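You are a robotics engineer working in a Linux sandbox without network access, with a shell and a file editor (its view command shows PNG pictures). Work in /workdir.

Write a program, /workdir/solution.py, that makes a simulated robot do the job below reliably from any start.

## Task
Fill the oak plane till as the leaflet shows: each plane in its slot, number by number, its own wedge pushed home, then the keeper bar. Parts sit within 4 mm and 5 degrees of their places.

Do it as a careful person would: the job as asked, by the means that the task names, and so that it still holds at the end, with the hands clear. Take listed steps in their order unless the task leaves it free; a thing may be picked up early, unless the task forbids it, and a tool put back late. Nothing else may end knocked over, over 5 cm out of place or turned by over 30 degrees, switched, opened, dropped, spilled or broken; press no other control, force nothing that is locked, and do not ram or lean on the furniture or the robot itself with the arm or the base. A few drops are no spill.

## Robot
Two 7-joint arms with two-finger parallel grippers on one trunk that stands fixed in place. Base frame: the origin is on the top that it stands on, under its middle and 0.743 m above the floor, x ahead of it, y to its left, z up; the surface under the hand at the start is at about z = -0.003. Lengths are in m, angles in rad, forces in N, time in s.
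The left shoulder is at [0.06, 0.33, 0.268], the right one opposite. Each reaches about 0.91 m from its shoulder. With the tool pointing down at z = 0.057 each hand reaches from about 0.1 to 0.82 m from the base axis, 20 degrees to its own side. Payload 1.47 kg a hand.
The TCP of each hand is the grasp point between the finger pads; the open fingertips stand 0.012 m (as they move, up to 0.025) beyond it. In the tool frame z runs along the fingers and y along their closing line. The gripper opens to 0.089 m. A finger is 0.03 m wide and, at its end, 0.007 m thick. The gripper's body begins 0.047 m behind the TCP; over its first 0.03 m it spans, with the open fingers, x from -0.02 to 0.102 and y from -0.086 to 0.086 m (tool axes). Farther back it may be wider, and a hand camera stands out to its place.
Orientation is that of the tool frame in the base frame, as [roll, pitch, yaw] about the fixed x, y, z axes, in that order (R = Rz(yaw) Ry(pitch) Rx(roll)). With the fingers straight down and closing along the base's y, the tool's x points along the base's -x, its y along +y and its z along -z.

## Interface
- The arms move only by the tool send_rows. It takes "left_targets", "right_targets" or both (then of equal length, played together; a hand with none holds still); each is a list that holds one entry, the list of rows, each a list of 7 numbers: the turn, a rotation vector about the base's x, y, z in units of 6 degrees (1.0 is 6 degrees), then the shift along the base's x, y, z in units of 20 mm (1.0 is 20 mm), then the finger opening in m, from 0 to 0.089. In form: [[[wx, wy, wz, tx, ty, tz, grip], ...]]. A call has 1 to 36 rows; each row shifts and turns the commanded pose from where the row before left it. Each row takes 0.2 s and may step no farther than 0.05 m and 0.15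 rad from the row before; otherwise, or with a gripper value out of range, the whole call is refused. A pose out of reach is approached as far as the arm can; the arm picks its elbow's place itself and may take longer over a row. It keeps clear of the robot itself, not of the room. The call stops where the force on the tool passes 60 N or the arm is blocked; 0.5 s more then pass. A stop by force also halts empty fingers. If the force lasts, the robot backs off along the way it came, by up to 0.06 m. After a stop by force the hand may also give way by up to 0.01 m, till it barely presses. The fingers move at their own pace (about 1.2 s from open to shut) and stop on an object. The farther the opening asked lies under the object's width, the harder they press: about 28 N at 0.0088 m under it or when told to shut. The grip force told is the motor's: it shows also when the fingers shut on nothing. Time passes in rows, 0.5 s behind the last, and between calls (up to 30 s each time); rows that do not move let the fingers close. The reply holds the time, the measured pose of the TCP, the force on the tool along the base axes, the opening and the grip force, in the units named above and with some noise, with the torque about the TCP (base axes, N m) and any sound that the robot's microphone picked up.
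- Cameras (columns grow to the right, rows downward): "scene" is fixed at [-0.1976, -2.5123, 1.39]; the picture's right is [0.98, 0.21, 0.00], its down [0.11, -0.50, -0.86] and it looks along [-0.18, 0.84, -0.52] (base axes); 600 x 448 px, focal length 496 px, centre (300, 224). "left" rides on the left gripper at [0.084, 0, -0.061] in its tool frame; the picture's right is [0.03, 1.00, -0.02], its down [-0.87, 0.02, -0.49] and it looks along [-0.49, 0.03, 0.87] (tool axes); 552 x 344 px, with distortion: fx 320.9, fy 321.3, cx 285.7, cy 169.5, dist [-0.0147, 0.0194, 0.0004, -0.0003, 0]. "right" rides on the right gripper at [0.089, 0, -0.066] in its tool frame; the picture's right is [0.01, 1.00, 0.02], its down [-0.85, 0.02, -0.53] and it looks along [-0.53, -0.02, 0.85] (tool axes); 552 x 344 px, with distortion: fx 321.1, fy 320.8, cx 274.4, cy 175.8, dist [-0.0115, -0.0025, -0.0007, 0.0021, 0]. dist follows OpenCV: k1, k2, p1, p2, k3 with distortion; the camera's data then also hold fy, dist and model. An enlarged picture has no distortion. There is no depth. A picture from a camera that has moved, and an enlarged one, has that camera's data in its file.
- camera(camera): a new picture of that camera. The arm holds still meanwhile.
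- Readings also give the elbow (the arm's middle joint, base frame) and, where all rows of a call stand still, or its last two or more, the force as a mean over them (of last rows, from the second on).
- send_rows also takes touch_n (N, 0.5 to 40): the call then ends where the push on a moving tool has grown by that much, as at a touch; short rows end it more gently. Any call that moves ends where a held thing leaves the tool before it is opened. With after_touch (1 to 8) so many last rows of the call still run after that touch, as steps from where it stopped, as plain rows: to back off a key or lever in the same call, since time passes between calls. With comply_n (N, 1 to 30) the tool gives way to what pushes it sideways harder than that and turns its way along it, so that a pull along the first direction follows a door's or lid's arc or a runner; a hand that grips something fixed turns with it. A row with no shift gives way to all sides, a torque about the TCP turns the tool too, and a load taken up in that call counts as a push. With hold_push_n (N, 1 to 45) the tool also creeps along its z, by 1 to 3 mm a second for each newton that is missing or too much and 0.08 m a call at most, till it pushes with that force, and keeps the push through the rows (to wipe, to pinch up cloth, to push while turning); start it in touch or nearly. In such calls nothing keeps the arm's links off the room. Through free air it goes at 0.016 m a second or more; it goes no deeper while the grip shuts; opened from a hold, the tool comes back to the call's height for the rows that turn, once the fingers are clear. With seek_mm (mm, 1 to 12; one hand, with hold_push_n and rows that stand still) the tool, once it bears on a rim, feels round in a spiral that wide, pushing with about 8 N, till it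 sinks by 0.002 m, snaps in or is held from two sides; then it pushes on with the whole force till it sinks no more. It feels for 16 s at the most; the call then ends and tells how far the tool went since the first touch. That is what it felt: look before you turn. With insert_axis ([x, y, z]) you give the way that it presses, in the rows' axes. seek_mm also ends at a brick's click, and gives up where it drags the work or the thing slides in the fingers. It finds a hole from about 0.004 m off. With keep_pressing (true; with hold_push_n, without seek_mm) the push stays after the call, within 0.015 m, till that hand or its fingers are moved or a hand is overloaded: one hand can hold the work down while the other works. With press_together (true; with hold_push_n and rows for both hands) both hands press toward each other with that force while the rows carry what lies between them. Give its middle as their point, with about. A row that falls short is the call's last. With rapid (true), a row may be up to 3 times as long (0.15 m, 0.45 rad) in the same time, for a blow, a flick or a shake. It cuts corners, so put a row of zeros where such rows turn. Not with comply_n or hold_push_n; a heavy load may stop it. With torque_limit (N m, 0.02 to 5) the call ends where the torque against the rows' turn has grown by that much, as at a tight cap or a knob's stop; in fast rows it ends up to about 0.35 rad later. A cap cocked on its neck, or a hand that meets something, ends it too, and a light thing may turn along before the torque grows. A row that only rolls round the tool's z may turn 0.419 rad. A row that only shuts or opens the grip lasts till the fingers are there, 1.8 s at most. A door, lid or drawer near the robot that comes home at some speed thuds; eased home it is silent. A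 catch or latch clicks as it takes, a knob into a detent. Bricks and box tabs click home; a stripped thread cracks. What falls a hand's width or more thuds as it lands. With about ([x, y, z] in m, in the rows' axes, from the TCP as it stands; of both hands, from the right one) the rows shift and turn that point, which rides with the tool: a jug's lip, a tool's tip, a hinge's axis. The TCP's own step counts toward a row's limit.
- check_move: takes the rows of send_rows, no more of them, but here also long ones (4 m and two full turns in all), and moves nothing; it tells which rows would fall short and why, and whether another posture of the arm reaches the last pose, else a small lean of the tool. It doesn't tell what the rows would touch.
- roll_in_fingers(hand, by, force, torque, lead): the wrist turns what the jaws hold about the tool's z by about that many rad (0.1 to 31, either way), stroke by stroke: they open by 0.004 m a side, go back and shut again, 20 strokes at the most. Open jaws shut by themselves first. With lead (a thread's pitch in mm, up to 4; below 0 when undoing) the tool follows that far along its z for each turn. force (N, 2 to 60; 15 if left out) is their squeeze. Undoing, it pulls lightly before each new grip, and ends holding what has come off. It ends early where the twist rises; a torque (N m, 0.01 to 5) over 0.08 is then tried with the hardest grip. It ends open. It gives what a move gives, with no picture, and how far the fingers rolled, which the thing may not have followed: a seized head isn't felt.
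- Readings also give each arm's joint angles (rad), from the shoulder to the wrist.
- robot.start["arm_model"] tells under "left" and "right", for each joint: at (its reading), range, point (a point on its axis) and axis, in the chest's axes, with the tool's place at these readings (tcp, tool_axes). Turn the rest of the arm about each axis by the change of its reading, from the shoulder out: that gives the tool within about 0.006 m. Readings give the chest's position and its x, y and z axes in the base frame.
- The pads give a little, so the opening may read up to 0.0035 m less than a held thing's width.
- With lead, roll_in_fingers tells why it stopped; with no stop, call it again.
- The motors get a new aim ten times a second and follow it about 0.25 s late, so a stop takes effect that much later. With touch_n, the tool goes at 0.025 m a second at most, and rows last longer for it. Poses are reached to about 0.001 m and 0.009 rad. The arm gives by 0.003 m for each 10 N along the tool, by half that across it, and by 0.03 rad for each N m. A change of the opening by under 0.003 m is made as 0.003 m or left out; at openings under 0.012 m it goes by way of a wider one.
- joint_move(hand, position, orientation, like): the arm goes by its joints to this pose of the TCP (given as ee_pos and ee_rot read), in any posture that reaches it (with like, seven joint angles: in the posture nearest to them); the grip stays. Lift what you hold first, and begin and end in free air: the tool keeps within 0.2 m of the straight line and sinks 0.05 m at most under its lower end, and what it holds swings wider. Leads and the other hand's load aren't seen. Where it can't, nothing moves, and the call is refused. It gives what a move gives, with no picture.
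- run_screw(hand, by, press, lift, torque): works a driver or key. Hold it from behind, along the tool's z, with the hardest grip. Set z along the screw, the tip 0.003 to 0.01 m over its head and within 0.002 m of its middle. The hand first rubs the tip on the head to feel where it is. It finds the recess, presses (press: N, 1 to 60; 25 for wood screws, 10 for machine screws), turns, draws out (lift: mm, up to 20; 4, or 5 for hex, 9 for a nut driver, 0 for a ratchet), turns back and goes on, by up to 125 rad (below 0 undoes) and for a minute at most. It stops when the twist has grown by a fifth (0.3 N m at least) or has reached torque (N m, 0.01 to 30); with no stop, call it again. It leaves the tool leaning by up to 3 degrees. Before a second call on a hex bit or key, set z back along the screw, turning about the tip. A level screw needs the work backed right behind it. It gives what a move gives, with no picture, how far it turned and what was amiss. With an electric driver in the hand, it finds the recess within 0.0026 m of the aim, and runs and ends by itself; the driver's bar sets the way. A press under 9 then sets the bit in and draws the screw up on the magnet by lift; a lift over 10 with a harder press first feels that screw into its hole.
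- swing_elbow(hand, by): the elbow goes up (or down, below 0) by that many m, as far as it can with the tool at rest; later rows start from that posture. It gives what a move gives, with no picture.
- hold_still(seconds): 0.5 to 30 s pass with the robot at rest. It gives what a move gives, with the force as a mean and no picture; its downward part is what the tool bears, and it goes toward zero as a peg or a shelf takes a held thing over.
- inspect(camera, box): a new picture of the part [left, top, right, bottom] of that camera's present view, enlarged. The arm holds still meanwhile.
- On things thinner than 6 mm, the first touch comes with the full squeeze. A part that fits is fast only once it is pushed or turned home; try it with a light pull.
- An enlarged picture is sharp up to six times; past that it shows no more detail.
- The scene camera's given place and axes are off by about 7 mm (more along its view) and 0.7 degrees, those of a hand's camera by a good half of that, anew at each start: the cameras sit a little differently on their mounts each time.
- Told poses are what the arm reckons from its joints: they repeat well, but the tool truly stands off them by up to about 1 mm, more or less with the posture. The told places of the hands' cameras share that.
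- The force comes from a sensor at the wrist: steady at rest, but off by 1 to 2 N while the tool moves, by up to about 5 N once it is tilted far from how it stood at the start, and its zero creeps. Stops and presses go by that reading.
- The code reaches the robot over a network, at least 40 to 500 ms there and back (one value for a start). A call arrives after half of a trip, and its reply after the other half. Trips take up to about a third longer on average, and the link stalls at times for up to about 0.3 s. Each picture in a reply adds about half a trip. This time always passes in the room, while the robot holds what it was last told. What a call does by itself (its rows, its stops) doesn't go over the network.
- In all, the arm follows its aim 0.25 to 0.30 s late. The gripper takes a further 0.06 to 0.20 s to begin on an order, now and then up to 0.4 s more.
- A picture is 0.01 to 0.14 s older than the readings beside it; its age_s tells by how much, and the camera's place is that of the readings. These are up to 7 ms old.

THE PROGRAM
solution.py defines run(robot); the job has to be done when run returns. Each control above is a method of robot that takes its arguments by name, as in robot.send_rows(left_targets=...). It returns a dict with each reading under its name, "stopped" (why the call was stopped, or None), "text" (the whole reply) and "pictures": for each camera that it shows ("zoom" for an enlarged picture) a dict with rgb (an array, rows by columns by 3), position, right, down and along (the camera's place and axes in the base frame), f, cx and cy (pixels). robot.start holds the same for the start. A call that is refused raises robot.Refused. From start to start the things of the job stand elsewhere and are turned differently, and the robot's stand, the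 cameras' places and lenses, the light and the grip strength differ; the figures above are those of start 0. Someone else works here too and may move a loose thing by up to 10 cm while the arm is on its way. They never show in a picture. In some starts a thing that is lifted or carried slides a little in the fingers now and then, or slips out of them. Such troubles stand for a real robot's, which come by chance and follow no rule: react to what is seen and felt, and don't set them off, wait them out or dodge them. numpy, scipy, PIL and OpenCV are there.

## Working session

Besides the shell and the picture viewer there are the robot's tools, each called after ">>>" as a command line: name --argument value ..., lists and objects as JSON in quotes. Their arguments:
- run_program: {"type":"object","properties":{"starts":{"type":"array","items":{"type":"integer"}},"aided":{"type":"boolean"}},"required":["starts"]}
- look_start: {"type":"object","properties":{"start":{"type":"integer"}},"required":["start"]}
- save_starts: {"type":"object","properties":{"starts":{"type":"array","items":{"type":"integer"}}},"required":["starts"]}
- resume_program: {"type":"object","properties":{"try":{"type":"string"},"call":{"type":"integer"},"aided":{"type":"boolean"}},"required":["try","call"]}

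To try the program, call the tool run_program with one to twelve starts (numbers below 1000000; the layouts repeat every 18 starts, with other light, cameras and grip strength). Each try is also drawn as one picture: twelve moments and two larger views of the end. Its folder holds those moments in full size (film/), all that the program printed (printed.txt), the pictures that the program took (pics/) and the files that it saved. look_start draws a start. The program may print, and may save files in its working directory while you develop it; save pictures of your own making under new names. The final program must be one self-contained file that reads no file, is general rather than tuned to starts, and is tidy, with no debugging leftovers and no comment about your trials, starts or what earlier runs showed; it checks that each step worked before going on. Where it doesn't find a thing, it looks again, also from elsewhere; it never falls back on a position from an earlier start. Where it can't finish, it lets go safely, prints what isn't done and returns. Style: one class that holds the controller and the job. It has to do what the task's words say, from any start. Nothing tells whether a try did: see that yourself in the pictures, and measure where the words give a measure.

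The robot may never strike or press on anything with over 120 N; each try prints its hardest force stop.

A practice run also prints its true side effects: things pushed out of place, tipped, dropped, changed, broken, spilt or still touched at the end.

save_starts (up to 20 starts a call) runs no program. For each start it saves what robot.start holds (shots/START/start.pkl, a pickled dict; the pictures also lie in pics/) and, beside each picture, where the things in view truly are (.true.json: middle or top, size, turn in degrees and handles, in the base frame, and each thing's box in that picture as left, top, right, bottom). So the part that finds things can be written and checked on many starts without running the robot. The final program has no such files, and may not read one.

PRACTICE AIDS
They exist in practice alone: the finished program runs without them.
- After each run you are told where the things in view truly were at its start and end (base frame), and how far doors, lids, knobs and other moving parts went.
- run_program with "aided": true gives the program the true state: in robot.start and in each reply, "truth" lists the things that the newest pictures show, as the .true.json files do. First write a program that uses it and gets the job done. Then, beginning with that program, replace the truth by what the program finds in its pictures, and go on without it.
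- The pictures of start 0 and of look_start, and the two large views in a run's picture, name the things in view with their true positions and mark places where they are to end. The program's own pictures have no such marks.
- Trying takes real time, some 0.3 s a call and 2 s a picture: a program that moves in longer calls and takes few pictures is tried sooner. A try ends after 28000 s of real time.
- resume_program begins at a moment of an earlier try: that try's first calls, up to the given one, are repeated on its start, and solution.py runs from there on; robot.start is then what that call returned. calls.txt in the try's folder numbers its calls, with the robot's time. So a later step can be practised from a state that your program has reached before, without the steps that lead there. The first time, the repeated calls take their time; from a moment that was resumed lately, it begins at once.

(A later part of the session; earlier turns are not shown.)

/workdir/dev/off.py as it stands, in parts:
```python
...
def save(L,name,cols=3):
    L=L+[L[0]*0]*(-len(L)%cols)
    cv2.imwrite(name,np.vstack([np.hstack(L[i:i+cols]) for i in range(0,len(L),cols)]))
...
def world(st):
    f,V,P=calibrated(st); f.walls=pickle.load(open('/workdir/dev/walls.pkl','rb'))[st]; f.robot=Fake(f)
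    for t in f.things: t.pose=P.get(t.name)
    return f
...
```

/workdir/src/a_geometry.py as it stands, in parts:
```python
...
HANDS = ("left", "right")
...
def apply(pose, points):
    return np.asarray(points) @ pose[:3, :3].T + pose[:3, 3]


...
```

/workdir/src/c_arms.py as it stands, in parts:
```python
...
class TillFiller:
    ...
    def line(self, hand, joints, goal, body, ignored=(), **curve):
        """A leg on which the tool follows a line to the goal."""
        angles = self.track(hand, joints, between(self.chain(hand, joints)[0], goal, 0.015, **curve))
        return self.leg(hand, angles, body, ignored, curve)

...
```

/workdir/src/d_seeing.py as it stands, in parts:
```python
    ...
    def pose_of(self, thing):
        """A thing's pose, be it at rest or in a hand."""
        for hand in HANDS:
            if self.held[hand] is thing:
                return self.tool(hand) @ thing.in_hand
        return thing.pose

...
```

```bash
cd /workdir && cat src/e*.py; cat dev/t11.py dev/ed.py dev/build.py
```

```text
    # ------------------------------------------------------------ finding

    def seen_at(self, view, points, screens):
        """The colours that a view shows at points of the base frame, and which of them it sees."""
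        local = apply(inverse(self.camera_of(view)), points)
        seen = unobstructed(view, local.reshape(-1, 3), screens).reshape(points.shape[:-1])
        return sample(view.image, project(view, local)), seen

    def find_wall(self, views, bearings):
        """The upright plane over the line where the green mat ends, in one of these directions."""
        along, out = np.meshgrid(np.arange(-0.7, 0.7, 0.02), np.arange(0.4, 1.0, 0.002), indexing="ij")
        screens, best = [self.screens(view, self.till) for view in views], (-1, None)
        for bearing in bearings:
            pose = level([0, 0, self.top], bearing)
            points, score = apply(pose, np.dstack([out, along, 0 * out])), 0
            for view, hiding in zip(views, screens):
                colours, seen = self.seen_at(view, points, hiding)
                seen = cv2.erode(seen.astype(np.uint8), np.ones((1, 15))) > 0
                green = np.where(seen, cv2.blur(greenness(colours), (11, 1)), np.nan)
                beyond = np.fmax.accumulate(green[:, ::-1], axis=1)[:, ::-1]
                score += np.nansum((green[:, :-12] - beyond[:, 12:]).clip(-0.1, 0.1), axis=0)
            if score.max() > best[0]:
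                best = (score.max(), -np.r_[pose[:3, 0], out[0, score.argmax() + 6]])
        return best[1]

    def bare(self, points):
        """Whether the overviews show green mat at all these points."""
        likeness = np.zeros(len(points))
        for view in self.overviews:
            pixels = project(view, apply(inverse(self.camera_of(view)), points))
            likeness = np.maximum(likeness, view.likeness["mat"][cells(view, pixels)] * in_picture(view, pixels))
        return likeness.min() > 0.4

    def mask(self, view, target):
        """Marks as free the pixels that show neither the fingers nor, roughly, another known thing."""
        view.free = np.ones(view.image.shape[:2], np.float32)
        to_camera = inverse(self.camera_of(view))
        tool, opening = view.fingers[0]
        bodies = [apply(tool, edges[:, 0]) for edges, _ in finger_boxes(opening)]
        bodies += [apply(self.pose_of(thing), thing.shape.lines[:, 0]) for thing in self.parts + [self.leaflet]
                   if thing is not target and thing.pose is not None]
        for points in bodies:
            outline = cv2.convexHull(project(view, apply(to_camera, points)).clip(-5000, 5000).astype(np.int32))
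            cv2.fillConvexPoly(view.free, outline, 0)
        view.free[[0, -1]] = view.free[:, [0, -1]] = 0

    def possible(self, thing, poses):
        """The poses in which a thing is within reach and clear of the walls, the robot and other things."""
        if thing is self.leaflet:
            poses = poses[(poses[:, 0, 0] > 0) & (norm(poses[:, :3, 3] - self.till.pose[:3, 3]) < 0.35)]
        points = carried(poses, as_spheres(thing.shape.core[:8]))
        columns = [self.arms[hand].point[0, :2] for hand in HANDS] + [MAST]
        clear = (self.room(points, [thing]) > -3 * MM) & (norm(points[..., None, :2] - columns).min(2) > 0.07)
        return poses[(clear & (points[..., 0] > 0) & (points[..., 0] < REACH)).all(1)]

    def vote(self, votes, thing, poses, views, doubt):
        """The share of the votes that each pose gets in all views; doubt counts against little evidence."""
        got, due = sum(votes(view, inverse(self.camera_of(view)) @ poses, thing) for view in views)
        return got / (due + doubt)

    def best_voted(self, thing, poses, views, count):
        """The poses that agree best with the colours and edges of the views, best first."""
        tints = self.vote(tint_votes, thing, poses, views, 3)
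        poses, tints = poses[tints > 0.25], tints[tints > 0.25]
        return poses[np.argsort(-0.5 * tints - self.vote(edge_votes, thing, poses, views, 15))[:count]]

    def candidates(self, thing, views, rests, count=5):
        """Fitted poses at which the thing may rest in the views, each with a score, best first."""
        step, poses, fits = max(thing.shape.size) / 40, [], []
        for view in views:
            self.mask(view, thing)
            for rest in rests:
                own = poses_on_lines(view, self.camera_of(view), thing.shape, rest, step)
                for some in np.array_split(own, len(own) // 15000 + 1):
                    poses.append(self.best_voted(thing, self.possible(thing, some), [view], 100 + 200 // len(rests)))
        poses = self.best_voted(thing, np.vstack(poses), views, 1000)
        while len(poses) and len(fits) < count:
            fits.append(self.rate(thing, poses[0], views))
            poses = poses[norm(carried(poses - poses[0], as_spheres(thing.shape.core[:8]))).max(1) > 0.012]
        return sorted(fits, key=lambda found: -found.score)

    def rate(self, thing, guess, views, spread=(2, 2, 0.5, 0, 0, 1)):
        """Fits a thing to the views that show it, and scores the fit by its edges and colour."""
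        views = [view for view in views if self.vote(tint_votes, thing, guess[None], [view], 1)[0] > 0]
        found = self.fit(thing, guess, views, spread, reaches=(3, 2, 1.5))
        found.tint = self.vote(tint_votes, thing, found.pose[None], views, 3)[0] if views else 0
        found.thing, found.score = thing, found.share * found.amount / (found.amount + 8) + 0.5 * found.tint
        return found

    def best_find(self, thing, views, rests, needed=FOUND):
        """The best pose for a thing in the views, or None."""
        fits = [found for found in self.candidates(thing, views, rests)
                if found.score > needed and len(self.possible(thing, found.pose[None]))]
        return fits[0] if fits else None

    def rests(self, part, heights=None):
        """How a part may lie: upright on the top or in the rest, or else on any face at these heights (mm)."""
        if heights is None:
            return [frame((self.top + height * MM) * UP) for height in (0, GROOVE_FLOOR)[:1 + (part.kind == "wedge")]]
        back = turn([0, -10.5 * DEG * (part.kind == "wedge"), 0])
        faces = [np.eye(3), turn([np.pi / 2, 0, 0]), turn([-np.pi / 2, 0, 0]), turn([np.pi, 0, 0]) @ back]
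        return [frame((self.top + height * self.unit - (part.shape.points @ face[2]).min()) * UP, face)
                for face in faces[:2 if part.kind == "keeper" else 4] for height in heights]

    def find_parts(self, parts, views, heights=None):
        """Finds parts in the views, the clearest first, so that none takes another's place."""
        for part in parts:
            self.forget(part)
        finds = [self.best_find(part, views, self.rests(part, heights)) for part in parts]
        while any(finds):
            *finds, found = sorted(filter(None, finds), key=lambda found: found.score)
            if len(self.possible(found.thing, found.pose[None])):
                found.thing.pose = found.pose
            else:
                finds.append(self.best_find(found.thing, views, self.rests(found.thing, heights)))

    def overview(self, attempt):
        """Pictures of the whole top from high above; each attempt looks from other places."""
        x, views = 0.35 + 0.06 * ((attempt + 1) % 3 - 1), []
        wall = self.walls[0]
        ys = np.linspace(-0.41, (wall[3] + 0.17 - x * wall[0]) / wall[1], 7)
        for y in [*ys[ys <= 0.11][::-1], *ys[ys > 0.11][::-1]]:
            point = np.array([x, y, self.top])
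            self.look_at(self.nearest_hand(point), point, 0.43, -90, 4 * (attempt % 4))
            views.append(prepare_search(self.shoot(self.nearest_hand(point))))
        self.overviews = views
        return views

    def close_views(self, point):
        """Two near pictures of a place on the top, from either side."""
        hand, views = self.nearest_hand(point), []
        for tilt in (25, -15):
            self.look_at(hand, np.r_[point[:2], self.top + 0.02], 0.28, -90, tilt)
            views.append(prepare_search(self.shoot(hand)))
        return views

    def find_loose_parts(self, views):
        """Finds all parts that are still to go in; the small wedges take a second, nearer look."""
        loose = [part for part in self.parts if not part.done]
        wedges = [part for part in loose if part.kind == "wedge"]
        for part in loose:
            self.forget(part)
        self.find_parts([part for part in loose if part.kind != "wedge"], views)
        self.find_parts(wedges, views)
        points, near = np.array([self.middle_of(wedge) for wedge in wedges if wedge.pose is not None]), []
        while len(points):
            neighbours = norm(points[:, None] - points) < 0.11
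            group = neighbours[neighbours.sum(1).argmax()]
            near += self.close_views(points[group].mean(0))
            points = points[~group]
        if near:
            self.find_parts(wedges, near)

    def find_again(self, part, attempt):
        """Looks for a part around where it was last, then over the whole top."""
        self.forget(part)
        if part.near is not None:
            self.find_parts([part], self.close_views(part.near), FALLEN)
        if part.pose is None:
            self.find_parts([part], self.overview(attempt), FALLEN)
        if part.pose is not None and (part.near is None or norm((self.middle_of(part) - part.near)[:2]) > 0.06):
            self.find_parts([part], self.close_views(self.middle_of(part)), FALLEN)
        if part.pose is None:
            raise RuntimeError(f"the {part.name} is nowhere to be seen")

    def find_till_again(self, attempt):
        self.till.near = None

    def survey(self, attempt):
        """Finds the walls, the till, the leaflet and the parts, and calibrates the cameras."""
        if not self.walls:
            self.first_views = [prepare_search(self.view_of(hand, self.robot.start["pictures"][hand])) for hand in HANDS]
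            self.finger_views = [view for hand in HANDS for view in self.calibrate_on_fingers(hand)]
            self.walls = [self.find_wall(self.first_views, np.arange(78, 103) * DEG)]
        views, ground = self.overview(attempt), frame(self.top * UP)
        sizes = [ground @ np.diag([growth] * 3 + [1]) for growth in np.arange(0.9, 1.12, 0.025) / self.scale]
        till = self.best_find(self.till, views, sizes, 0.5)
        if not till:
            raise RuntimeError("the till isn't to be seen")
        self.set_scale(self.scale * norm(till.pose[:3, 0]))
        self.till.pose = level([*till.pose[:2, 3], self.top], heading(till.pose))
        leaflet = self.best_find(self.leaflet, views + self.first_views, [ground], 0.5)
        if not leaflet:
            raise RuntimeError("the till's leaflet isn't to be seen")
        self.leaflet.pose = leaflet.pose
        self.walls = [self.find_wall(views + self.first_views, heading(self.till.pose) + (side + np.arange(-2, 3)) * DEG)
                      for side in (90, 0)]
        till_views = []
        for hand in HANDS:
            for yaw, tilt in ((-90, -10), (-90, 25), (90, 15)):
                self.look_at(hand, self.till.pose[:3, 3], 0.42, yaw, tilt)
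                till_views.append(self.shoot(hand, self.outline_of(self.till)))
        if self.calibrate_on_till(self.finger_views, till_views) < 0.4:
            raise RuntimeError("the pictures of the till don't agree")
        self.find_loose_parts(views)
from off import *
def one(st):
    f=world(st); V=offline(st)[1]; f.overviews=[prepare_search(V[n]) for n in('r0','r1','r2','r3','l0','l1')]; out=[]
    f.measure=lambda *a:None; f.measure_in_hand=lambda *a:None; f.shoot=lambda *a:None
    pick=f.pick; follow=f.follow
    def p(part): h,g=pick(part); out.append('%s%s'%(h[0],','.join(map(str,g.what[:2]+g.what[3:4])))+(':%.0f'%((g.opening-g.width)*500) if g.opening-g.width<.01 else '')); return h,g
    def fo(h,legs):
        if f.held[h]:
            z=apply(legs[0].goal@f.held[h].in_hand,f.held[h].shape.points)[:,2].min()
            out.append('%.0f%s'%(z*100,'H' if len(legs)>3 else 'b'*bool(legs[1].curve['bow'])+'L'*legs[1].curve['long_way']))
        return follow(h,legs)
    f.pick=p; f.follow=fo; t0=time.time()
    for part in f.parts:
        f.robot.width=part.shape.size[1]; t=time.time()
        try:
            h,place=f.fetch(part); o=other_hand(h); f.travel(h,[moved(place,HOVER*UP-f.way_in(part))@inverse(part.in_hand)]); f.watch(o,part)
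            E=f.eye(o); d=norm(E[:3,3]-apply(place,part.shape.middle)+f.way_in(part)/2); tl=np.arccos(-E[2,2])/DEG-5; V0=VIEWS[part.kind]; yw=abs(wrap(np.arctan2(E[1,2],E[0,2])-heading(f.till.pose)))/DEG-90
            if abs(d-V0[0])>.02 or abs(tl-V0[2])>5 or abs(yw-V0[1])>10: out.append('{%.2f,%.0f,%.0f}'%(d,yw,tl))
            f.move(h,place@inverse(part.in_hand)); f.let_go(h)
            if part.kind=='wedge':
                f.robot.width=0
                if not any(f.park(other_hand(h)) or f.press(h,part) for h in HANDS): out.append('NOPRESS')
        except RuntimeError as e: out.append('<%s>'%e); f.held={h:None for h in HANDS}
        part.pose=f.places(part)[0]; part.done=True; out.append('|' if time.time()-t<6 else '(%.0fs)|'%(time.time()-t))
    return '%d %.0fs '%(st,time.time()-t0)+' '.join(out)
print(*pmap(one,[int(a) for a in sys.argv[1:]] or range(18)),sep='\n')
def sub(p,*pairs):
    p='/workdir/'+p; s=open(p).read()
    for a,b in zip(pairs[::2],pairs[1::2]):
        assert s.count(a)==1,(p,a[:70],s.count(a)); s=s.replace(a,b)
    open(p,'w').write(s)
def cut(p,a,b,new):
    p='/workdir/'+p; s=open(p).read(); assert s.count(a)==1,(a,s.count(a)); i=s.index(a); j=s.index(b,i) if b else len(s); open(p,'w').write(s[:i]+new+s[j:])
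A,B,C,D,E,F=('src/%s.py'%n for n in('a_geometry','b_pictures','c_arms','d_seeing','e_finding','f_job'))
import glob,sys
s=''.join(open(f).read() for f in sorted(glob.glob('/workdir/src/*.py')))
for f in sys.argv[1:]: s+='\n\n'+open(f'/workdir/dev/{f}.py').read()
open('/workdir/solution.py','w').write(s); compile(s,'solution.py','exec'); print(len(s.splitlines()),'lines')
```

```bash
cd /workdir && cat src/f*.py
```

```text
    # ------------------------------------------------------------ where parts belong and how to hold them

    def places(self, part):
        """The poses in which a part is where the leaflet shows it."""
        if part.kind == "plane":
            return [self.till.pose @ frame(self.unit * np.array([SLOT_X, SLOT_Y[part.index], SLOT_FLOOR]))]
        if part.kind == "keeper":
            seat = self.unit * np.array([PIN[0], 0, POST_TOP])
            return [self.till.pose @ level(seat, yaw * DEG) for yaw in (90, -90)]
        mouth = frame(self.unit * np.array([BED_MOUTH, 0, PLANE_HEIGHT]), turn([0, BED_ANGLE, 0]))
        return [self.planes[part.index].pose @ mouth @ frame([self.unit * (HOME_DEPTH - WEDGE_REACH), 0, 0])]

    def place_like(self, part, pose):
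        return min(self.places(part), key=lambda place: abs(place - pose).sum())

    def way_in(self, part):
        """The shift that takes a part from just outside its place into it."""
        if part.kind == "wedge":
            return self.places(part)[0][:3, 0] * (HOME_DEPTH + 5) * self.unit
        return -UP * 30 * self.unit

    def short_of(self, part):
        """How far a part still is from its place, along its way in."""
        way = self.way_in(part)
        return (apply(self.places(part)[0], part.shape.middle) - self.middle_of(part)) @ way / norm(way)

    def is_in(self, part, short=2.5 * MM):
        """Whether a part is in its place, or on its way in by no more than short."""
        way, middle, pose = self.way_in(part), frame(part.shape.middle), self.pose_of(part)
        pushed = moved(pose, way / norm(way) * np.clip(self.short_of(part), -3 * MM, short))
        return self.short_of(part) < short and close(pushed @ middle, self.place_like(part, pose) @ middle, 3, 3.5)

    def grips(self, part):
        """Ways to hold a part, best first: the tool's pose in its frame, and how little each is liked.

        The roll tells from which side the tool comes; only a final grip can put the part in.
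        """
        grips = []
        for roll in (0, 90, -90, 180):
            side = frame(rotation=turn([roll * DEG, 0, 0]))
            points = part.shape.points @ side[:3, :3]
            alongs, leans, depths = GRIPS["blade" if roll and part.kind == "wedge" else part.kind]
            for along, lean, depth, yaw in itertools.product(alongs, leans, depths, (0, np.pi)):
                across = points[abs(points[:, 0] - along * self.unit) < 16 * MM, 1]
                width = across.max() - across.min()
                lowest = max(points[:, 2].max() - depth * self.unit, points[:, 2].min() + 2.5 * MM)
                tip, sine, cosine = fingertip(width), np.sin(lean * DEG), np.cos(lean * DEG)
                position = [along * self.unit - (tip - 12 * MM) * sine, across.min() + width / 2,
                            lowest + (tip - 3 * MM) * cosine + (13 * abs(sine) + 3) * MM]
                grips.append(Record(pose=side @ frame(position, turn([0, -lean * DEG, 0]) @ pointing(yaw)), what=(along, lean, depth, round(yaw), roll),
                                    width=width, roll=roll, cost=alongs[along] + leans[lean] + depths[depth],
                                    final=not roll and (part.kind != "wedge" or (along < 10 and lean > 0 and yaw > 0))))
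        return sorted(grips, key=lambda grip: grip.cost)

    def free_grips(self, part):
        """The grips for which the fingers have room where the part lies, best first, with their opening."""
        free = []
        for grip in self.grips(part):
            grasp = part.pose @ grip.pose
            if grasp[2, 2] < -0.6 and abs(grasp[2, 1]) < 0.75:
                room = self.room(carried(grasp[None], self.body("left", grip.width + 4 * MM)), [part]).min()
                grip.opening = min(grip.width + 4 * MM + min(1.2 * room, 10 * MM), WIDE_OPEN)
                grip.cost += max(0, 6 - room / MM) / 2.5 + abs(grip.roll) / 15
                free += [grip] * int(room > MM)
        return sorted(free, key=lambda grip: grip.cost)

    def partners(self, part, grip):
        """The grips, a quarter turn nearer to upright, with which the other hand can take a part over."""
        first = carried(grip.pose[None], self.body("right", min(grip.width + 8 * MM, WIDE_OPEN)))[0]
        for other in sorted(self.grips(part), key=lambda other: not other.final):
            if abs(other.roll) == abs(grip.roll) - 90:
                other.opening = min(other.width + 14 * MM, WIDE_OPEN)
                second = carried(other.pose[None], self.body("right", other.opening))[0]
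                if (norm(first[:, None, :3] - second[:, :3]) - first[:, None, 3] - second[:, 3]).min() > 8 * MM:
                    yield other

    def reachable_place(self, hand, part, grip):
        """A place of the part into which this hand can put it with this grip, and the wrist's angle there."""
        body, found = self.body(hand, grip.width + 6 * MM), []
        for place in self.places(part) if grip.final else ():
            inside, outside = (self.stance(hand, pose @ grip.pose, body, [part])
                               for pose in (place, moved(place, HOVER * UP - self.way_in(part))))
            if inside and outside:
                found.append(Record(place=place, wrist=inside.joints[6]))
        return min(found, key=lambda option: abs(option.wrist), default=None)

    def pick_options(self, hand, part, grips, direct):
        """The grips that a hand can reach and go on with, each with the way to it and its cost."""
        for grip in grips:
            grasp, body = part.pose @ grip.pose, self.body(hand, grip.opening)
            there = self.stance(hand, grasp, body, [part])
            target = there and self.reachable_place(hand, part, grip)
            if not there or (direct and not target) or (grip.roll and not any(self.partners(part, grip))):
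                continue
            legs = self.route(hand, moved(grasp, 0.1 * way_out(grasp)), body)
            last = legs and self.line(hand, legs[-1].joints, grasp, body, [part])
            if last and last.room.min() > 0:
                twist = abs(target.wrist - there.joints[6]) if target else 0
                yield Record(grip=grip, legs=legs, cost=grip.cost + 0.3 * twist)

    def plan_pick(self, part):
        """A hand, a grip and the way to it; if possible one with which the part can go straight in."""
        near, grips = self.nearest_hand(self.middle_of(part)), self.free_grips(part)
        for direct, hand in itertools.product((True, False), (near, other_hand(near))):
            suited = [grip for grip in grips if grip.final or not direct]
            if suited:
                self.park(other_hand(hand))
            options = list(itertools.islice(self.pick_options(hand, part, suited, direct), 3))
            if options:
                best = min(options, key=lambda option: option.cost)
                return hand, best.grip, best.legs
        self.forget(part)
        raise RuntimeError(f"there is no way to hold the {part.name}")

    # ------------------------------------------------------------ picking up and letting go

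    def close_on(self, hand, part, grip):
        """Brings the open fingers round a part from just outside, and shuts them on it."""
        grasp = self.pose_of(part) @ grip.pose
        outside = moved(grasp, 0.04 * way_out(grasp))
        play = 3 * MM if part.kind == "wedge" and grip.roll % 180 else MM + 0.01 * grip.width
        self.move(hand, outside)
        if not self.glide(hand, grasp, touch_n=6) or close(self.tool(hand), grasp, 4, 2):
            self.set_fingers(hand, 0)
            if abs(self.gap(hand) + 0.2 * MM - grip.width) < play:
                part.in_hand = inverse(self.tool(hand)) @ self.pose_of(part)
                part.in_hand[1, 3] = inverse(grip.pose)[1, 3]
                self.held = {hand: part, other_hand(hand): None}
                return
            self.set_fingers(hand, grip.opening)
        self.glide(hand, outside)
        if not any(self.held.values()):
            self.forget(part)
        raise RuntimeError(f"the fingers didn't get round the {part.name}")

    def pick(self, part):
        """Measures a part from just above, takes it and lifts it."""
        hand, grip, legs = self.plan_pick(part)
        self.set_fingers(hand, grip.opening)
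        if not self.follow(hand, legs):
            raise RuntimeError(f"the {hand} arm can't get at the {part.name}")
        self.measure(part, [self.shoot(hand, self.outline_of(part))], (3, 3, 0.5, 0, 0, 2))
        self.close_on(hand, part, grip)
        self.move(hand, moved(self.aims[hand], 0.04 * UP))
        return hand, grip

    def let_go(self, hand):
        """Opens the fingers a little and draws them away from a part that is borne otherwise."""
        part = self.held[hand]
        if part:
            part.pose, self.held[hand] = self.pose_of(part), None
        self.set_fingers(hand, self.gap(hand) + 7 * MM)
        self.glide(hand, moved(self.aims[hand], 0.06 * way_out(self.aims[hand])))

    def meetings(self, giver, part, grip):
        """Poses of a held part in mid air, near and low ones first, each with a grip for the other hand."""
        here, taker = self.middle_of(part), other_hand(giver)
        spots = itertools.product((0.3, 0.38, 0.46), np.arange(-0.3, 0.45, 0.1), self.top + np.array([0.12, 0.19, 0.26]))
        others = list(itertools.islice(self.partners(part, grip), 40))
        for spot, yaw, roll in itertools.product(sorted(spots, key=lambda spot: norm(spot - here) + spot[2]),
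                                                 (0, 180, 35, -35, 145, -145), {other.roll for other in others}):
            slant = turn([-(grip.roll / 2 if abs(grip.roll) == 90 else 1.5 * roll) * DEG, 0, 0])
            pose = level(spot, yaw * DEG) @ frame(rotation=slant) @ frame(-part.shape.middle)
            giving = self.stance(giver, pose @ inverse(part.in_hand), self.present_body(giver))
            for other in others[::3] if giving else ():
                body = self.body(taker, other.opening)
                if other.roll == roll and self.stance(taker, pose @ other.pose, body, [part], giving.joints):
                    yield pose, other
                    break

    def hand_over(self, giver, grip):
        """Passes a part that lay on its side to the other hand; gives that hand and its grip."""
        part, taker = self.held[giver], other_hand(giver)
        for pose, other in self.meetings(giver, part, grip):
            self.park(taker)
            self.set_fingers(taker, other.opening)
            grasp = pose @ other.pose
            if self.go(giver, pose @ inverse(part.in_hand)) and self.go(taker, moved(grasp, 0.08 * way_out(grasp))):
                self.measure_in_hand(giver, [self.shoot(hand, self.outline_of(part)) for hand in HANDS])
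                self.close_on(taker, part, other)
                self.let_go(giver)
                self.park(giver)
                return taker, other
        raise RuntimeError(f"the hands can't meet to turn the {part.name}")

    def free_spots(self, hand, part):
        """Upright poses of a part on bare mat, with room around it, those handiest for this arm first."""
        handy = (np.array([0.42, self.arms[hand].point[0, 1]]) + self.middle_of(part)[:2]) / 2
        grid = sorted(itertools.product(np.arange(0.18, 0.66, 0.04), np.arange(-0.6, 0.7, 0.04)),
                      key=lambda spot: norm(spot - handy))
        around = np.array(list(itertools.product(np.linspace(-0.5, 0.5, 9), (-0.5, 0, 0.5), (0,))))
        around = around * (part.shape.size + 0.07)
        yaws = sorted(np.arange(-180, 180, 30) * DEG, key=lambda yaw: abs(wrap(yaw - heading(self.pose_of(part)))))
        for spot, yaw in itertools.product(grid, yaws):
            pose = level([*spot, self.top], yaw)
            points = apply(pose, around)
            if self.room(as_spheres(points + 0.02 * UP), [part]).min() > 0.02 and self.bare(points):
                yield pose @ frame(part.shape.middle * [-1, -1, 0])

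    def set_down(self, hand):
        """Puts the held part on the mat, where it can be taken anew with a good grip."""
        part = self.held[hand]
        self.park(other_hand(hand))
        body, grip = self.body(hand, min(self.gap(hand) + 8 * MM, WIDE_OPEN)), inverse(part.in_hand)
        wanted = [good for good in self.grips(part) if good.final][:2]
        face = min(self.rests(part, (0,)), key=lambda rest: (rest @ grip)[2, 2])
        for upright in self.free_spots(hand, part):
            pose = moved(upright, -self.top * UP) @ face
            if (self.stance(hand, pose @ grip, body, [part])
                    and any(self.stance(hand, upright @ good.pose, body, [part]) for good in wanted)
                    and self.go(hand, moved(pose @ grip, 0.045 * UP))):
                self.glide(hand, moved(pose @ grip, -0.01 * UP), 0.004, touch_n=6)
                self.let_go(hand)
                part.pose = pose
                return
        raise RuntimeError(f"there is no place to set the {part.name} down")

    def fetch(self, part):
        """Takes a part up with a grip that can put it in; gives the hand and the place."""
        for _ in range(3):
            hand, grip = self.pick(part)
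            while grip.roll:
                hand, grip = self.hand_over(hand, grip)
            target = self.reachable_place(hand, part, grip)
            if target:
                return hand, target.place
            self.set_down(hand)
        raise RuntimeError(f"no grip on the {part.name} leads to its place")

    # ------------------------------------------------------------ putting in

    def watch(self, hand, part):
        """Aims a free hand's camera at a part's place from that hand's side."""
        distance, aside, tilt = VIEWS[part.kind]
        point = apply(self.places(part)[0], part.shape.middle) - self.way_in(part) / 2
        side = np.sign(self.arms[hand].point[0, 1])
        self.aim_camera(hand, point, distance, heading(self.till.pose) / DEG - side * (90 + aside), tilt)

    def shoot_place(self, hand, part):
        points = apply(self.places(part)[0], part.shape.points)
        if self.held[hand] is None:
            points = np.vstack([points, points - self.way_in(part) + HOVER * UP])
        return self.shoot(hand, points, 0.02)

    def measure_place(self, part, views):
        """Measures the till anew, for a wedge also its plane, and ties the views to what was measured."""
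        holder = self.planes[part.index] if part.kind == "wedge" else self.till
        self.measure(self.till, views, (2, 2, 0.2, 0, 0, 0.5))
        if holder is not self.till:
            self.measure(holder, views, (1, 0.4, 0.1, 0, 0, 0.2))
        for view in views:
            self.register(view, holder)

    def sight(self, hand, part):
        """Measures a held part against its place with both cameras, and gives that place."""
        views = [self.shoot_place(side, part) for side in HANDS]
        self.measure_place(part, views)
        self.measure_in_hand(hand, views)
        return self.place_like(part, self.pose_of(part))

    def seat(self, hand, part):
        """Lowers a plane or the keeper into its place; where it catches, tries a little to the side."""
        way = self.way_in(part)
        for along, across in ((0, 0), (0, 0), (2.5, 0), (-2.5, 0), (0, 2), (0, -2)):
            goal = self.sight(hand, part) @ frame([along * MM, across * MM, 0]) @ inverse(part.in_hand)
            self.glide(hand, moved(goal, -way), touch_n=8)
            self.glide(hand, moved(goal, 0.2 * way), 0.004, touch_n=8)
            if self.short_of(part) > 4 * MM:
                self.sight(hand, part)
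            if self.short_of(part) < 4 * MM:
                return
            self.move(hand, moved(goal, -1.3 * way))
        raise RuntimeError(f"the {part.name} won't go into its place")

    def enter(self, hand, wedge):
        """Feels a wedge's tip into the mortise: once in, it slides on or holds against a light pull."""
        def line_up(across):
            place = self.sight(hand, wedge)
            goal = moved(place @ frame([0, across * MM, 2.5 * MM]), -self.way_in(wedge)) @ inverse(wedge.in_hand)
            self.send(hand, [*between(self.aims[hand], goal, 0.012)[1:], goal, goal])
            return goal, place[:3, 0], place[:3, 2]

        line_up(0)
        for offset in (0, 1.3, -1.3, 0, 2.6, -2.6):
            outside, axis, off_bed = line_up(offset)
            unloaded = self.force(hand)
            if self.glide(hand, moved(outside, 0.02 * axis - 0.002 * off_bed), 0.0015, touch_n=6):
                self.send(hand, [moved(self.aims[hand], -0.004 * axis)] * 3)
                if (self.force(hand) - unloaded) @ axis > 1.2:
                    return
            else:
                self.sight(hand, wedge)
                if self.is_in(wedge, (HOME_DEPTH - 5) * self.unit):
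                    return
            self.glide(hand, moved(outside, 0.003 * UP), 0.004, touch_n=5)
        raise RuntimeError(f"the {wedge.name} won't enter its mortise")

    def drive(self, hand, wedge):
        """Pushes an entered wedge down its bed, the last of the way slowly, as hard as the fingers hold it."""
        axis, start = self.places(wedge)[0][:3, 0], self.aims[hand]
        near, beyond = (moved(start, (self.short_of(wedge) + extra) * axis) for extra in (-0.004, 0.014))
        self.send(hand, [*between(start, near, 0.005)[1:], *between(near, beyond, 0.0015)[1:]], touch_n=22)
        self.send(hand, [moved(self.aims[hand], min(self.force(hand) @ axis, 0) * GIVE * axis)])

    def press(self, hand, wedge):
        """Presses a tight wedge home with the shut fingers on its head; tells whether the hand got at it."""
        place = self.places(wedge)[0]
        axis, head = place[:3, 0], apply(wedge.pose, [0, 0, HEAD_RADIUS * self.unit])
        way = (self.short_of(wedge) + 0.015) * axis
        self.set_fingers(hand, 0)
        for lean, yaw in itertools.product((35, 25, 15, 5), (np.pi, 0)):
            rotation = place[:3, :3] @ turn([0, -BED_ANGLE - lean * DEG, 0]) @ pointing(yaw)
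            ready = frame(head - rotation[:, 2] * (fingertip(0) + HEAD_RADIUS * self.unit) - 0.015 * axis, rotation)
            if self.stance(hand, moved(ready, way), self.body(hand, 0), [wedge]) and self.go(hand, ready):
                self.glide(hand, moved(ready, way + 0.016 * axis), 0.002, touch_n=40)
                self.move(hand, ready)
                return True
        return False

    def inspect_place(self, hand, part):
        """Takes a part's pose from a picture of its place if it is there or on its way in, else forgets it."""
        view = self.shoot_place(hand, part)
        self.measure_place(part, [view])
        place, way = self.places(part)[0], self.way_in(part)
        shares = np.arange(0, 0.95, 0.07) if part.kind == "wedge" else (0, 0.35, 0.7)
        spread = (2, 0.3, 0.7, 0, 0.7, 0.2) if part.kind == "wedge" else (1.5, 0.4, 3, 0.3, 2, 0.2)
        found = max((self.fit(part, moved(place, -share * way), [view], spread, place @ frame(part.shape.middle))
                     for share in shares), key=lambda found: found.share)
        if found.share > SEEN[part.kind]:
            part.pose = found.pose
        else:
            self.forget(part)

    def put_in(self, part):
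        """Fetches a part and puts it into its place while the other hand watches."""
        hand, place = self.fetch(part)
        outside = moved(place, -self.way_in(part)) @ inverse(part.in_hand)
        self.travel(hand, [moved(outside, share * HOVER * UP) for share in (1, 0.6, 1.6)])
        self.watch(other_hand(hand), part)
        if part.kind == "wedge":
            self.enter(hand, part)
            self.drive(hand, part)
        else:
            self.seat(hand, part)
        self.let_go(hand)
        self.inspect_place(other_hand(hand), part)

    def install(self, part, attempt):
        """Brings a part into its place, and sees that it sits there."""
        entered = (HOME_DEPTH if part.kind == "wedge" else 2.5) * self.unit
        if self.till.near is not None:
            self.find_till_again(attempt)
        if part.pose is None:
            self.find_again(part, attempt)
        if not self.is_in(part, entered):
            self.put_in(part)
        for hand in HANDS if part.kind == "wedge" else ():
            if part.pose is not None and self.is_in(part, entered) and self.short_of(part) > 1.5 * MM:
                self.park(other_hand(hand))
                if self.press(hand, part):
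                    self.watch(hand, part)
                    self.inspect_place(hand, part)
        if part.pose is None or not self.is_in(part):
            self.forget(part)
            raise RuntimeError(f"the {part.name} doesn't sit in its place")
        if part.kind == "plane":
            part.pose = self.places(part)[0]
        part.done = True

    # ------------------------------------------------------------ the job

    def empty_hands(self):
        for hand in HANDS:
            if self.held[hand]:
                self.set_down(hand)

    def persist(self, step):
        """Tries a step until it works, each time with empty hands."""
        for attempt in range(ATTEMPTS):
            try:
                self.empty_hands()
                step(attempt)
                return True
            except (RuntimeError, self.robot.Refused) as trouble:
                print(f"Trouble: {trouble}.")
        return False

    def stand_clear(self, _attempt):
        for hand in HANDS:
            self.park(hand)

    def run(self):
        if self.persist(self.survey):
            for part in self.parts:
                if not self.persist(partial(self.install, part)):
                    break
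        self.persist(self.stand_clear)
        missing = [part.name for part in self.parts if not part.done]
        print("Not in place: " + ", ".join(missing) + "." if missing else "The till is filled.")


def run(robot):
    TillFiller(robot).run()
```

```bash
cd /workdir && cat dev/log.py dev/off.py dev/lg.py dev/see.py
```

```text
import pickle,time,sys,traceback
np.set_printoptions(precision=1,suppress=True,linewidth=220)
import builtins,re
LOG=open('log.txt','w',buffering=1)
def log(*a): LOG.write(re.sub(r'\[ ','[',re.sub(r' +',' ',' '.join(map(str,a)))).replace(', ',',')+'\n')
def print(*a): log('!!',*a); builtins.print('#%d'%CUR[0].robot.n,*a)
CUR=[None]
NAMES={'oak plane till':'oak till','leaflet':'paper leaflet','keeper bar':'oak keeper'}
def extra(rep): return [f'{q}:{v}' for q,v in rep.items() if not re.match('left_|right_|chest|stopped|text|clock|pictures|truth|(left|right) joints allow',q)]
def stop(rep): return 'STOP '+re.sub(r'stopped in |\(\w+ hand\)|; the commanded pose.*','',rep['stopped']).replace('the force on the tool changed by as much as was asked','touch')[:200] if rep['stopped'] else ''
def where(k=2):
    f=sys._getframe(2); n=[]
    while f and len(n)<k:
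        if f.f_code.co_name not in('send','glide','follow','move','travel','run','<module>','call','<lambda>','<listcomp>','<genexpr>') and f.f_code.co_name not in n: n.append(f.f_code.co_name)
        f=f.f_back
    return '<'.join(n)
def six(T): return np.r_[T[:3,3]*1e3,Rotation.from_matrix(T[:3,:3]).as_euler('xyz',degrees=True)]
class Spy:
    def __init__(s,r): s.r=r; s.start=r.start; s.Refused=r.Refused; s.n=0; s.truth={}; s.note(r.start)
    def note(s,rep):
        for o in rep.get('truth',[]):
            name=NAMES.get(o['name'],o['name']); p=s.truth.get(name)
            if p and 'centre' in p and 'centre' in o and (np.abs(np.subtract(p['centre'],o['centre'])).max()>.0015 or p.get('tilt')!=o.get('tilt')): log('  TRUE' if any(t and t.name==name for t in s.f.held.values()) else '  MOVED',name,o['centre'],o.get('yaw'),o.get('tilt'),o['foot_top_z'],'by',np.subtract(o['centre'],p['centre'])*1e3)
            s.truth[name]=dict(o,n=s.n)
    def __getattr__(s,k):
        def call(**a):
            try: rep=getattr(s.r,k)(**a)
            except s.Refused as e: s.n+=1; log('#%d'%s.n,k,'REFUSED',e); raise
            s.n+=1
            if k=='send_rows':
                h='left' if 'left_targets' in a else 'right'
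                log('#%d %.0fs'%(s.n,rep['clock']),h[0],where(),len(a[h+'_targets'][0]),{q:v for q,v in a.items() if 'targets' not in q and 'axis' not in q} or '',np.array(rep[h+'_ee_pos'])*1e3,np.degrees(rep[h+'_ee_rot']),'F',rep[h+'_contact_force'],'M',rep[h+'_wrist_torque'],'g %.1f %.0f'%(rep[h+'_gripper_width']*1e3,rep[h+'_grip_force']),stop(rep),*extra(rep))
            elif k=='joint_move': log('#%d %.0fs'%(s.n,rep['clock']),a['hand'][0],'swing',where(),np.array(rep[a['hand']+'_ee_pos'])*1e3,'dq %.2f'%abs(np.subtract(rep[a['hand']+'_joint angles'],a['like'])).max(),'F',rep[a['hand']+'_contact_force'],'g %.1f'%(rep[a['hand']+'_gripper_width']*1e3),stop(rep),*extra(rep))
            elif k not in('camera','inspect'): log('#%d'%s.n,k,rep['stopped'])
            s.note(rep); return rep
        return call
class Logged(TillFiller):
    def __init__(s,robot): super().__init__(Spy(robot)); s.robot.f=s; CUR[0]=s; s.fits=[]
    def shoot(s,*a,**k):
        v=super().shoot(*a,**k); v.n=s.robot.n; s.fits=[]; return v
    def state(s):
        return dict(errors=s.camera_errors,scale=s.scale,top=s.top,walls=s.walls,poses={t.name:t.pose for t in s.things},in_hand={t.name:t.in_hand for t in s.things},done={t.name:t.done for t in s.things},near={t.name:t.near for t in s.things},
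                    held={h:t and t.name for h,t in s.held.items()},mounts=s.mounts,readings={k:v for k,v in s.readings.items() if k not in('pictures','text','truth')},truth=dict(s.robot.truth),openings=dict(s.openings),aims=dict(s.aims))
    def keep(s,name,views,state=None,**k):
        pack=[dict({q:x for q,x in vars(v).items() if q in('focal','centre','told','hand','fingers','n')},jpg=cv2.imencode('.jpg',v.image.round().astype(np.uint8),[cv2.IMWRITE_JPEG_QUALITY,97,cv2.IMWRITE_JPEG_SAMPLING_FACTOR,cv2.IMWRITE_JPEG_SAMPLING_FACTOR_444])[1]) for v in views]
        pickle.dump(dict(views=pack,state=state or s.state(),**k),open(name+'.pkl','wb'))
    def error(s,thing,pose):
        o=s.robot.truth.get(thing.name)
        if not o or pose is None: return ''
        return 'ERR%s %s %.1f'%('' if o['n']==s.robot.n else '(old)',(apply(pose,thing.shape.middle)-o['centre'])@level([0,0,0],heading(pose))[:3,:3]*1e3,(heading(pose)/DEG-o.get('yaw',0)-90*(thing.kind in('till','leaflet'))-180*(thing.kind in('plane','wedge'))+(90 if thing.kind=='keeper' else 180))%(180 if thing.kind=='keeper' else 360)-(90 if thing.kind=='keeper' else 180))
    def fit(s,thing,guess,views,spread,pivot=None,*a,**k):
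        r=super().fit(thing,guess,views,spread,pivot,*a,**k); s.fits.append((r,thing,guess,views,spread,pivot,a,k)); return r
    def show(s,tag,state,pose=None):
        if not s.fits: return
        r,thing,guess,views,spread,pivot,a,k=max([f for f in s.fits if f[1] is s.fits[-1][1]],key=lambda f:f[0].share+(pose is not None and np.allclose(f[0].pose,pose,atol=2e-4)))
        name='f%04d_%s'%(views[-1].n,thing.name.replace(' ','_'))
        log('   fit',name,tag,'share %.2f of %.0f'%(r.share,r.amount),'change',six(inverse(guess@frame(thing.shape.middle))@r.pose@frame(thing.shape.middle)),s.error(thing,r.pose))
        s.keep(name,views,state,thing=thing.name,guess=guess,spread=spread,pivot=pivot,result=r.pose,args=(a,k),tag=tag,truth=dict(s.robot.truth)); s.fits=[]
    def measure(s,*a,**k):
        st=s.state(); s.fits=[]
        try: return super().measure(*a,**k)
        finally: s.show(where(1),st)
    def register(s,view,thing):
        T=view.told; super().register(view,thing); M=thing.pose@frame(thing.shape.middle); log('    reg',view.hand[0],six(inverse(M)@view.told@inverse(T)@M),'%.2f of %.0f'%(s.fits[-1][0].share,s.fits[-1][0].amount)); s.fits=[]
    def measure_in_hand(s,hand,views):
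        st=s.state(); part=s.held[hand]; s.fits=[]
        try: return super().measure_in_hand(hand,views)
        finally: s.show('in_hand',st,s.pose_of(part))
    def inspect_place(s,hand,part):
        super().inspect_place(hand,part); s.show('seat',s.state())
        if part.pose is not None: log('   off place',six(inverse(s.place_like(part,part.pose)@frame(part.shape.middle))@part.pose@frame(part.shape.middle)))
    def best_find(s,thing,views,*a,**k):
        r=super().best_find(thing,views,*a,**k)
        log('   find',thing.name,' '.join('%.2f'%c.score for c in s.last_candidates),r and '-> %.2f (%.2f of %.0f; %.2f) %s %s'%(r.score,r.share,r.amount,r.tint,six(r.pose@np.diag([1/norm(r.pose[:3,0])]*3+[1])),s.error(thing,r.pose)))
        return r
    def candidates(s,*a,**k):
        s.last_candidates=super().candidates(*a,**k); return s.last_candidates
    def find_parts(s,parts,views,*a,**k):
        s.keep('v%04d_%s'%(s.robot.n,parts[0].name.replace(' ','_') if parts else ''),views,parts=[p.name for p in parts],args=(a,k)); return super().find_parts(parts,views,*a,**k)
    def calibrate_on_till(s,a,b):
        s.keep('c%04d'%s.robot.n,a+b); r=super().calibrate_on_till(a,b)
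        log('   calibrated %.2f scale %.4f top %.1f'%(r,s.scale,s.top*1e3),*[six(e) for e in s.camera_errors.values()],s.error(s.till,s.till.pose),'walls',[round((s.till.pose[:3,3]@w[:3]-w[3])*1e3) for w in s.walls]); return r
    def overview(s,*a):
        v=super().overview(*a); s.keep('o%04d'%s.robot.n,v+s.first_views); return v
    def install(s,part,*a):
        log('==',part.name,*a,'#%d'%s.robot.n); s.keep('s%04d'%s.robot.n,[]); return super().install(part,*a)
    def plan_pick(s,*a):
        r=super().plan_pick(*a); log('   grip',r[0],r[1].what,'open %.0f'%((r[1].opening-r[1].width)*1e3)); return r
def run(robot):
    f=Logged(robot)
    try: f.run()
    except Exception: log(traceback.format_exc()); raise
    builtins.print('calls',f.robot.n,'clock %.0f'%f.readings['clock'])
import sys,glob,os,pickle,time,json
os.environ['OMP_NUM_THREADS']='1';os.environ['OPENBLAS_NUM_THREADS']='1'
exec(''.join(open(f).read() for f in sorted(glob.glob('/workdir/src/*.py'))))
cv2.setNumThreads(1)
np.set_printoptions(precision=2,suppress=True,linewidth=200)
def loadview(f):
    d=pickle.load(open(f,'rb')); c=d['pic']
    focal=np.array([c['f'],c.get('fy',c['f'])],np.float32);centre=np.array([c['cx'],c['cy']],np.float32)-.5
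    K=np.array([[focal[0],0,centre[0]],[0,focal[1],centre[1]],[0,0,1.]]); im=c['rgb'].astype(np.float32)
    if 'dist' in c:
        m=cv2.initUndistortRectifyMap(K,np.array(c['dist']),None,K,im.shape[1::-1],cv2.CV_32FC1); im=cv2.remap(im,*m,cv2.INTER_CUBIC,borderMode=cv2.BORDER_REPLICATE).clip(0,255)
    told=frame(c['position'],Rotation.from_matrix(np.array([c['right'],c['down'],c['along']]).T).as_matrix())
    return Record(name=os.path.basename(f)[:-4],image=cv2.GaussianBlur(im,(0,0),.7),focal=focal,centre=centre,told=told,hand=d['hand'],tool=frame(*d['pose']),truth=d['truth'],opening=d['last'][d['hand']+'_gripper_width'],last=d['last'])
def draw(placed,name=None,cols=3,sc=1):
    ims={}
    for v,m,T,occ in placed:
        if id(v) not in ims: ims[id(v)]=cv2.resize((255*(v.image[...,::-1]/255.)**.75).astype(np.uint8)[:344],None,fx=sc,fy=sc,interpolation=cv2.INTER_CUBIC)
        for a,b in (project(v,apply(T,visible_edges(v,m,T,occ)))+.5)*sc-.5: cv2.line(ims[id(v)],tuple((a*16).astype(int)),tuple(((a+b)*8).astype(int)),(255,255,0),1,cv2.LINE_AA,4)
    L=[i[::-1,::-1] for i in ims.values()]
    if name: save(L,name,cols)
    return L
def save(L,name,cols=3):
    L=L+[L[0]*0]*(-len(L)%cols)
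    cv2.imwrite(name,np.vstack([np.hstack(L[i:i+cols]) for i in range(0,len(L),cols)]))
def truth(T):
    s=(T['oak plane till']['size'][0]+T['oak plane till']['size'][1]+T['keeper bar']['size'][0]+T['red plane']['size'][0])/.9832
    z0=np.mean([T[n]['centre'][2]-.034*s for n in T if n.endswith('plane') and n.split()[0] in COLOURS]+[T['oak plane till']['centre'][2]-.056*s,T['oak plane till']['foot_top_z'][0],T['oak plane till']['foot_top_z'][1]-.112*s,T['keeper bar']['centre'][2]-.007*s]*3)
    P={}
    for n,o in T.items():
        if 'yaw' not in o: continue
        c=np.array(o['centre']);a=o['yaw']*DEG
        if n=='oak plane till': P['till']=level([*c[:2],z0],a+np.pi/2)
        elif n=='leaflet': P[n]=level([*c[:2],z0],a+np.pi/2)@frame([-.0965,0,0])
        elif n.endswith('plane'): P[n]=level([*c[:2],z0],a+np.pi)
        elif n.endswith('wedge'): P[n]=level([*c[:2],c[2]-.0112*s],a+np.pi)@frame([-.0485*s,0,0])
        else: P[n]=level([*c[:2],z0],a)
    P['oak till']=P['till'];P['paper leaflet']=P.get('leaflet');P['oak keeper']=P['keeper bar']
    return s,z0,P
def offline(st):
    f=TillFiller(Record(start=pickle.load(open(f'/workdir/shots/{st}/start.pkl','rb'))))
    V={os.path.basename(p)[:-4]:loadview(p) for p in glob.glob(f'/workdir/data/{st}/*.pkl')}
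    for v in V.values(): v.fingers=[(v.told@inverse(f.mounts[v.hand]),v.opening)]
    return f,V
def pmap(fn,items):
    import multiprocessing as mp
    with mp.get_context('fork').Pool(2) as p: return p.map(fn,items,1)
def calibrated(st):
    f,V=offline(st); c=pickle.load(open('/workdir/dev/cal18.pkl','rb'))[st]; s,z0,P=truth(V['r4'].truth)
    f.camera_errors=c['errors']; f.set_scale(s); f.top=z0
    return f,V,P
class Fake:
    Refused=ValueError
    def __init__(s,f): s.f=f; s.start=f.robot.start; s.rep=dict(s.start); s.width=0
    def put(s,h,T,q,w=None):
        s.rep=dict(s.rep); s.rep.update({h+'_ee_pos':T[:3,3],h+'_ee_rot':Rotation.from_matrix(T[:3,:3]).as_euler('xyz'),h+'_joint angles':q,'stopped':None})
        if w is not None: s.rep[h+'_gripper_width']=w or s.width
        return s.rep
    def joint_move(s,hand,position,orientation,like): return s.put(hand,frame(position,Rotation.from_euler('xyz',orientation).as_matrix()),np.array(like))
    def send_rows(s,**k):
        h='left' if 'left_targets' in k else 'right'; T=s.f.tool(h); q=s.f.joints(h)
        for row in k[h+'_targets'][0]:
            assert norm(row[:3])*6*DEG<=.15 and norm(row[3:6])<=2.5,row
            T=frame(T[:3,3]+np.array(row[3:6])*.02,turn(np.array(row[:3])*6*DEG)@T[:3,:3]); q=s.f.track(h,q,[T])[0]
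        return s.put(h,T,q,row[6])
def world(st):
    f,V,P=calibrated(st); f.walls=pickle.load(open('/workdir/dev/walls.pkl','rb'))[st]; f.robot=Fake(f)
    for t in f.things: t.pose=P.get(t.name)
    return f
def unpack_views(d):
    out=[]
    for p in d['views']:
        p=dict(p); im=cv2.imdecode(p.pop('jpg'),1).astype(np.float32); out.append(Record(image=im,**p))
        if 'fingers' not in p: out[-1].fingers=[(p['tool'],p['opening'])]
    return out
def restore(path):
    d=pickle.load(open(path,'rb')); S=d['state']
    f=TillFiller(Record(start=pickle.load(open('/workdir/shots/0/start.pkl','rb'))))
    f.camera_errors=dict(S['errors']); f.set_scale(S['scale']); f.top=S['top']; f.walls=S['walls']; f.mounts=S['mounts']; f.readings=S['readings']
    by={t.name:t for t in f.things}
    for n,t in by.items(): t.pose=S['poses'].get(n); t.in_hand=S['in_hand'].get(n); t.done=S['done'].get(n)
    f.held={h:n and by[n] for h,n in S['held'].items()}
    return f,unpack_views(d),d,by
"""lg.py run from to [width] [exclude regex]"""
import sys,re,glob
run=glob.glob('/workdir/runs/%s*/log.txt'%sys.argv[1] if '_' not in sys.argv[1] else '/workdir/runs/%s_start%s/log.txt'%tuple(sys.argv[1].split('_')))[0]
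a,b=int(sys.argv[2]),int(sys.argv[3]); w=int(sys.argv[4]) if len(sys.argv)>4 else 170; n=0; out=0
for l in open(run):
    m=re.match(r'#(\d+)|.* fit f(\d+)',l)
    if m: n=int(m.group(1) or m.group(2))
    if a<=n<=b and not(len(sys.argv)>5 and re.search(sys.argv[5],l)):
        l=re.sub(r' M \[[^]]*\]| head pan,tilt:\[[^]]*\]| \d+s(?= [lr] )','',l.rstrip()); l=re.sub(r"{'touch_n': ([\d.]*)}",r'T\1',l); l=re.sub(r"{'hold_push_n': ([\d.]*)}",r'P\1',l)
        print(l[:w]); out+=1
        if out>90: print('...'); break
"""see.py out cols scale pkl... : draws logged fits / views"""
from off import *
L=[]
for p in sys.argv[4:]:
    f,V,d,by=restore(p); placed=[]
    for v in V:
        if 'result' in d: placed.append((v,by[d['thing']].shape,inverse(f.camera_of(v))@d['result'],f.screens(v,by[d['thing']])))
        else:
            placed.append((v,f.keeper.shape,frame([9,9,9]),[]))
            placed+=[(v,t.shape,inverse(f.camera_of(v))@f.pose_of(t),f.screens(v,t)) for t in f.things if t.pose is not None]
    for im in draw(placed):
        im=np.ascontiguousarray(cv2.resize(im,None,fx=float(sys.argv[3]),fy=float(sys.argv[3]),interpolation=cv2.INTER_AREA)); cv2.putText(im,p.split('/')[-2][:3]+' '+os.path.basename(p)[:-4],(3,12),0,.4,(0,255,255)); L.append(im)
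save(L,sys.argv[1],int(sys.argv[2]))
```

```bash
cd /workdir/dev && time python3 t11.py 3 12 14
```

```text
3 6s l0,0,0 15 | l0,0,0 12b | l0,0,3:5 12b | l0,0,0 12bL | l0,0,3 15 | l4,10,3 18 | <there is no way to hold the orange wedge> | r4,20,3 18b | l4,10,3 18 | r4,10,3 18 | r0,0,3 10H |
12 21s l0,0,3 14 | l0,0,3 14 | l0,0,3 12b | l0,0,3:3 12b | l0,0,0 14L | l4,20,3 17 | r4,50,3:3 18 | r4,50,3 18 | l4,10,3 17 | r4,30,3 <the right arm has no free way> | <the right arm has no free way> (14s)|
14 9s l12,0,3 15b | l0,0,0:5 12b | l0,0,3 12b | l0,0,3 12b | l0,-15,3 15 | r4,50,3 17 | r4,50,3 17 | r4,50,3 17 | r4,50,0:5 <there is no place to set the red wedge down> | r4,40,3 17 | r0,0,0 10H |
real	0m22.592s
user	0m38.603s
sys	0m0.318s
```

```bash
cd /workdir && ls shots/3/pics data/3 && python3 -c "
import cv2,numpy as np
L=[cv2.resize(cv2.imread(f'shots/{s}/pics/000_scene.png')[0:200,200:600],None,fx=1.5,fy=1.5) for s in (3,12,14)]
cv2.imwrite('pics/tmp.png',np.vstack(L))
"; ls shots/3/pics
```

```text
data/3:
calls.txt
film
film.png
l0.pkl
l0.png
l1.pkl
l1.png
l2.pkl
l2.png
l3.pkl
l3.png
lf0.pkl
lf0.png
lf1.pkl
lf1.png
ls.pkl
ls.png
pics
printed.txt
r0.pkl
r0.png
r1.pkl
r1.png
r1_0.pkl
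r1_0.png
r1_1.pkl
r1_1.png
r1_2.pkl
r1_2.png
r1_3.pkl
r1_3.png
r2.pkl
r2.png
r2_0.pkl
r2_0.png
r2_1.pkl
r2_1.png
r2_2.pkl
r2_2.png
r2_3.pkl
r2_3.png
r3.pkl
r3.png
r4.pkl
r4.png
rf0.pkl
rf0.png
rf1.pkl
rf1.png
rf2.pkl
rf2.png
rs.pkl
rs.png
solution.py

shots/3/pics:
000_left.json
000_left.png
000_left.true.json
000_right.json
000_right.png
000_right.true.json
000_scene.json
000_scene.png
000_scene.true.json
000_left.json
000_left.png
000_left.true.json
000_right.json
000_right.png
000_right.true.json
000_scene.json
000_scene.png
000_scene.true.json
```

```bash
cd /workdir/dev && cat > top.py <<'EOF'
from off import *
COL={'black':(40,40,40),'orange':(0,140,255),'cream':(200,240,250),'red':(30,30,220),'brown':(30,70,120),'oak':(120,180,210),'paper':(255,255,255)}
def topview(f,title='',k=420):
    im=np.full((int(.9*k),int(1.55*k),3),(70,110,70),np.uint8)
    px=lambda p:np.c_[(.85-p[:,1])*k,(.85-p[:,0])*k].astype(np.int32)
    for t in [f.till,f.leaflet]+f.parts:
        if t.pose is None: continue
        P=f.pose_of(t); cv2.fillConvexPoly(im,cv2.convexHull(px(apply(P,t.shape.lines[:,0]))),COL[t.colour])
        e=apply(P,[t.shape.middle-[t.shape.size[0]/2,0,0]]); cv2.circle(im,tuple(px(e)[0]),2,(255,0,0),-1)
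    for w in f.walls:
        p=w[:3]*w[3]; d=np.array([-w[1],w[0],0]); q=px(np.array([p+2*d,p-2*d])); cv2.line(im,tuple(q[0]),tuple(q[1]),(255,255,255),1)
    for h in HANDS: cv2.circle(im,tuple(px(f.arms[h].point[:1])[0]),int(.065*k),(200,200,200),-1)
    cv2.putText(im,title,(5,15),0,.5,(0,255,255)); return im
if __name__=='__main__':
    save([topview(world(int(s)),s) for s in sys.argv[1:]],'/workdir/pics/top.png',2)
EOF
python3 top.py 3 12 14 0
```

```text
(no output)
```

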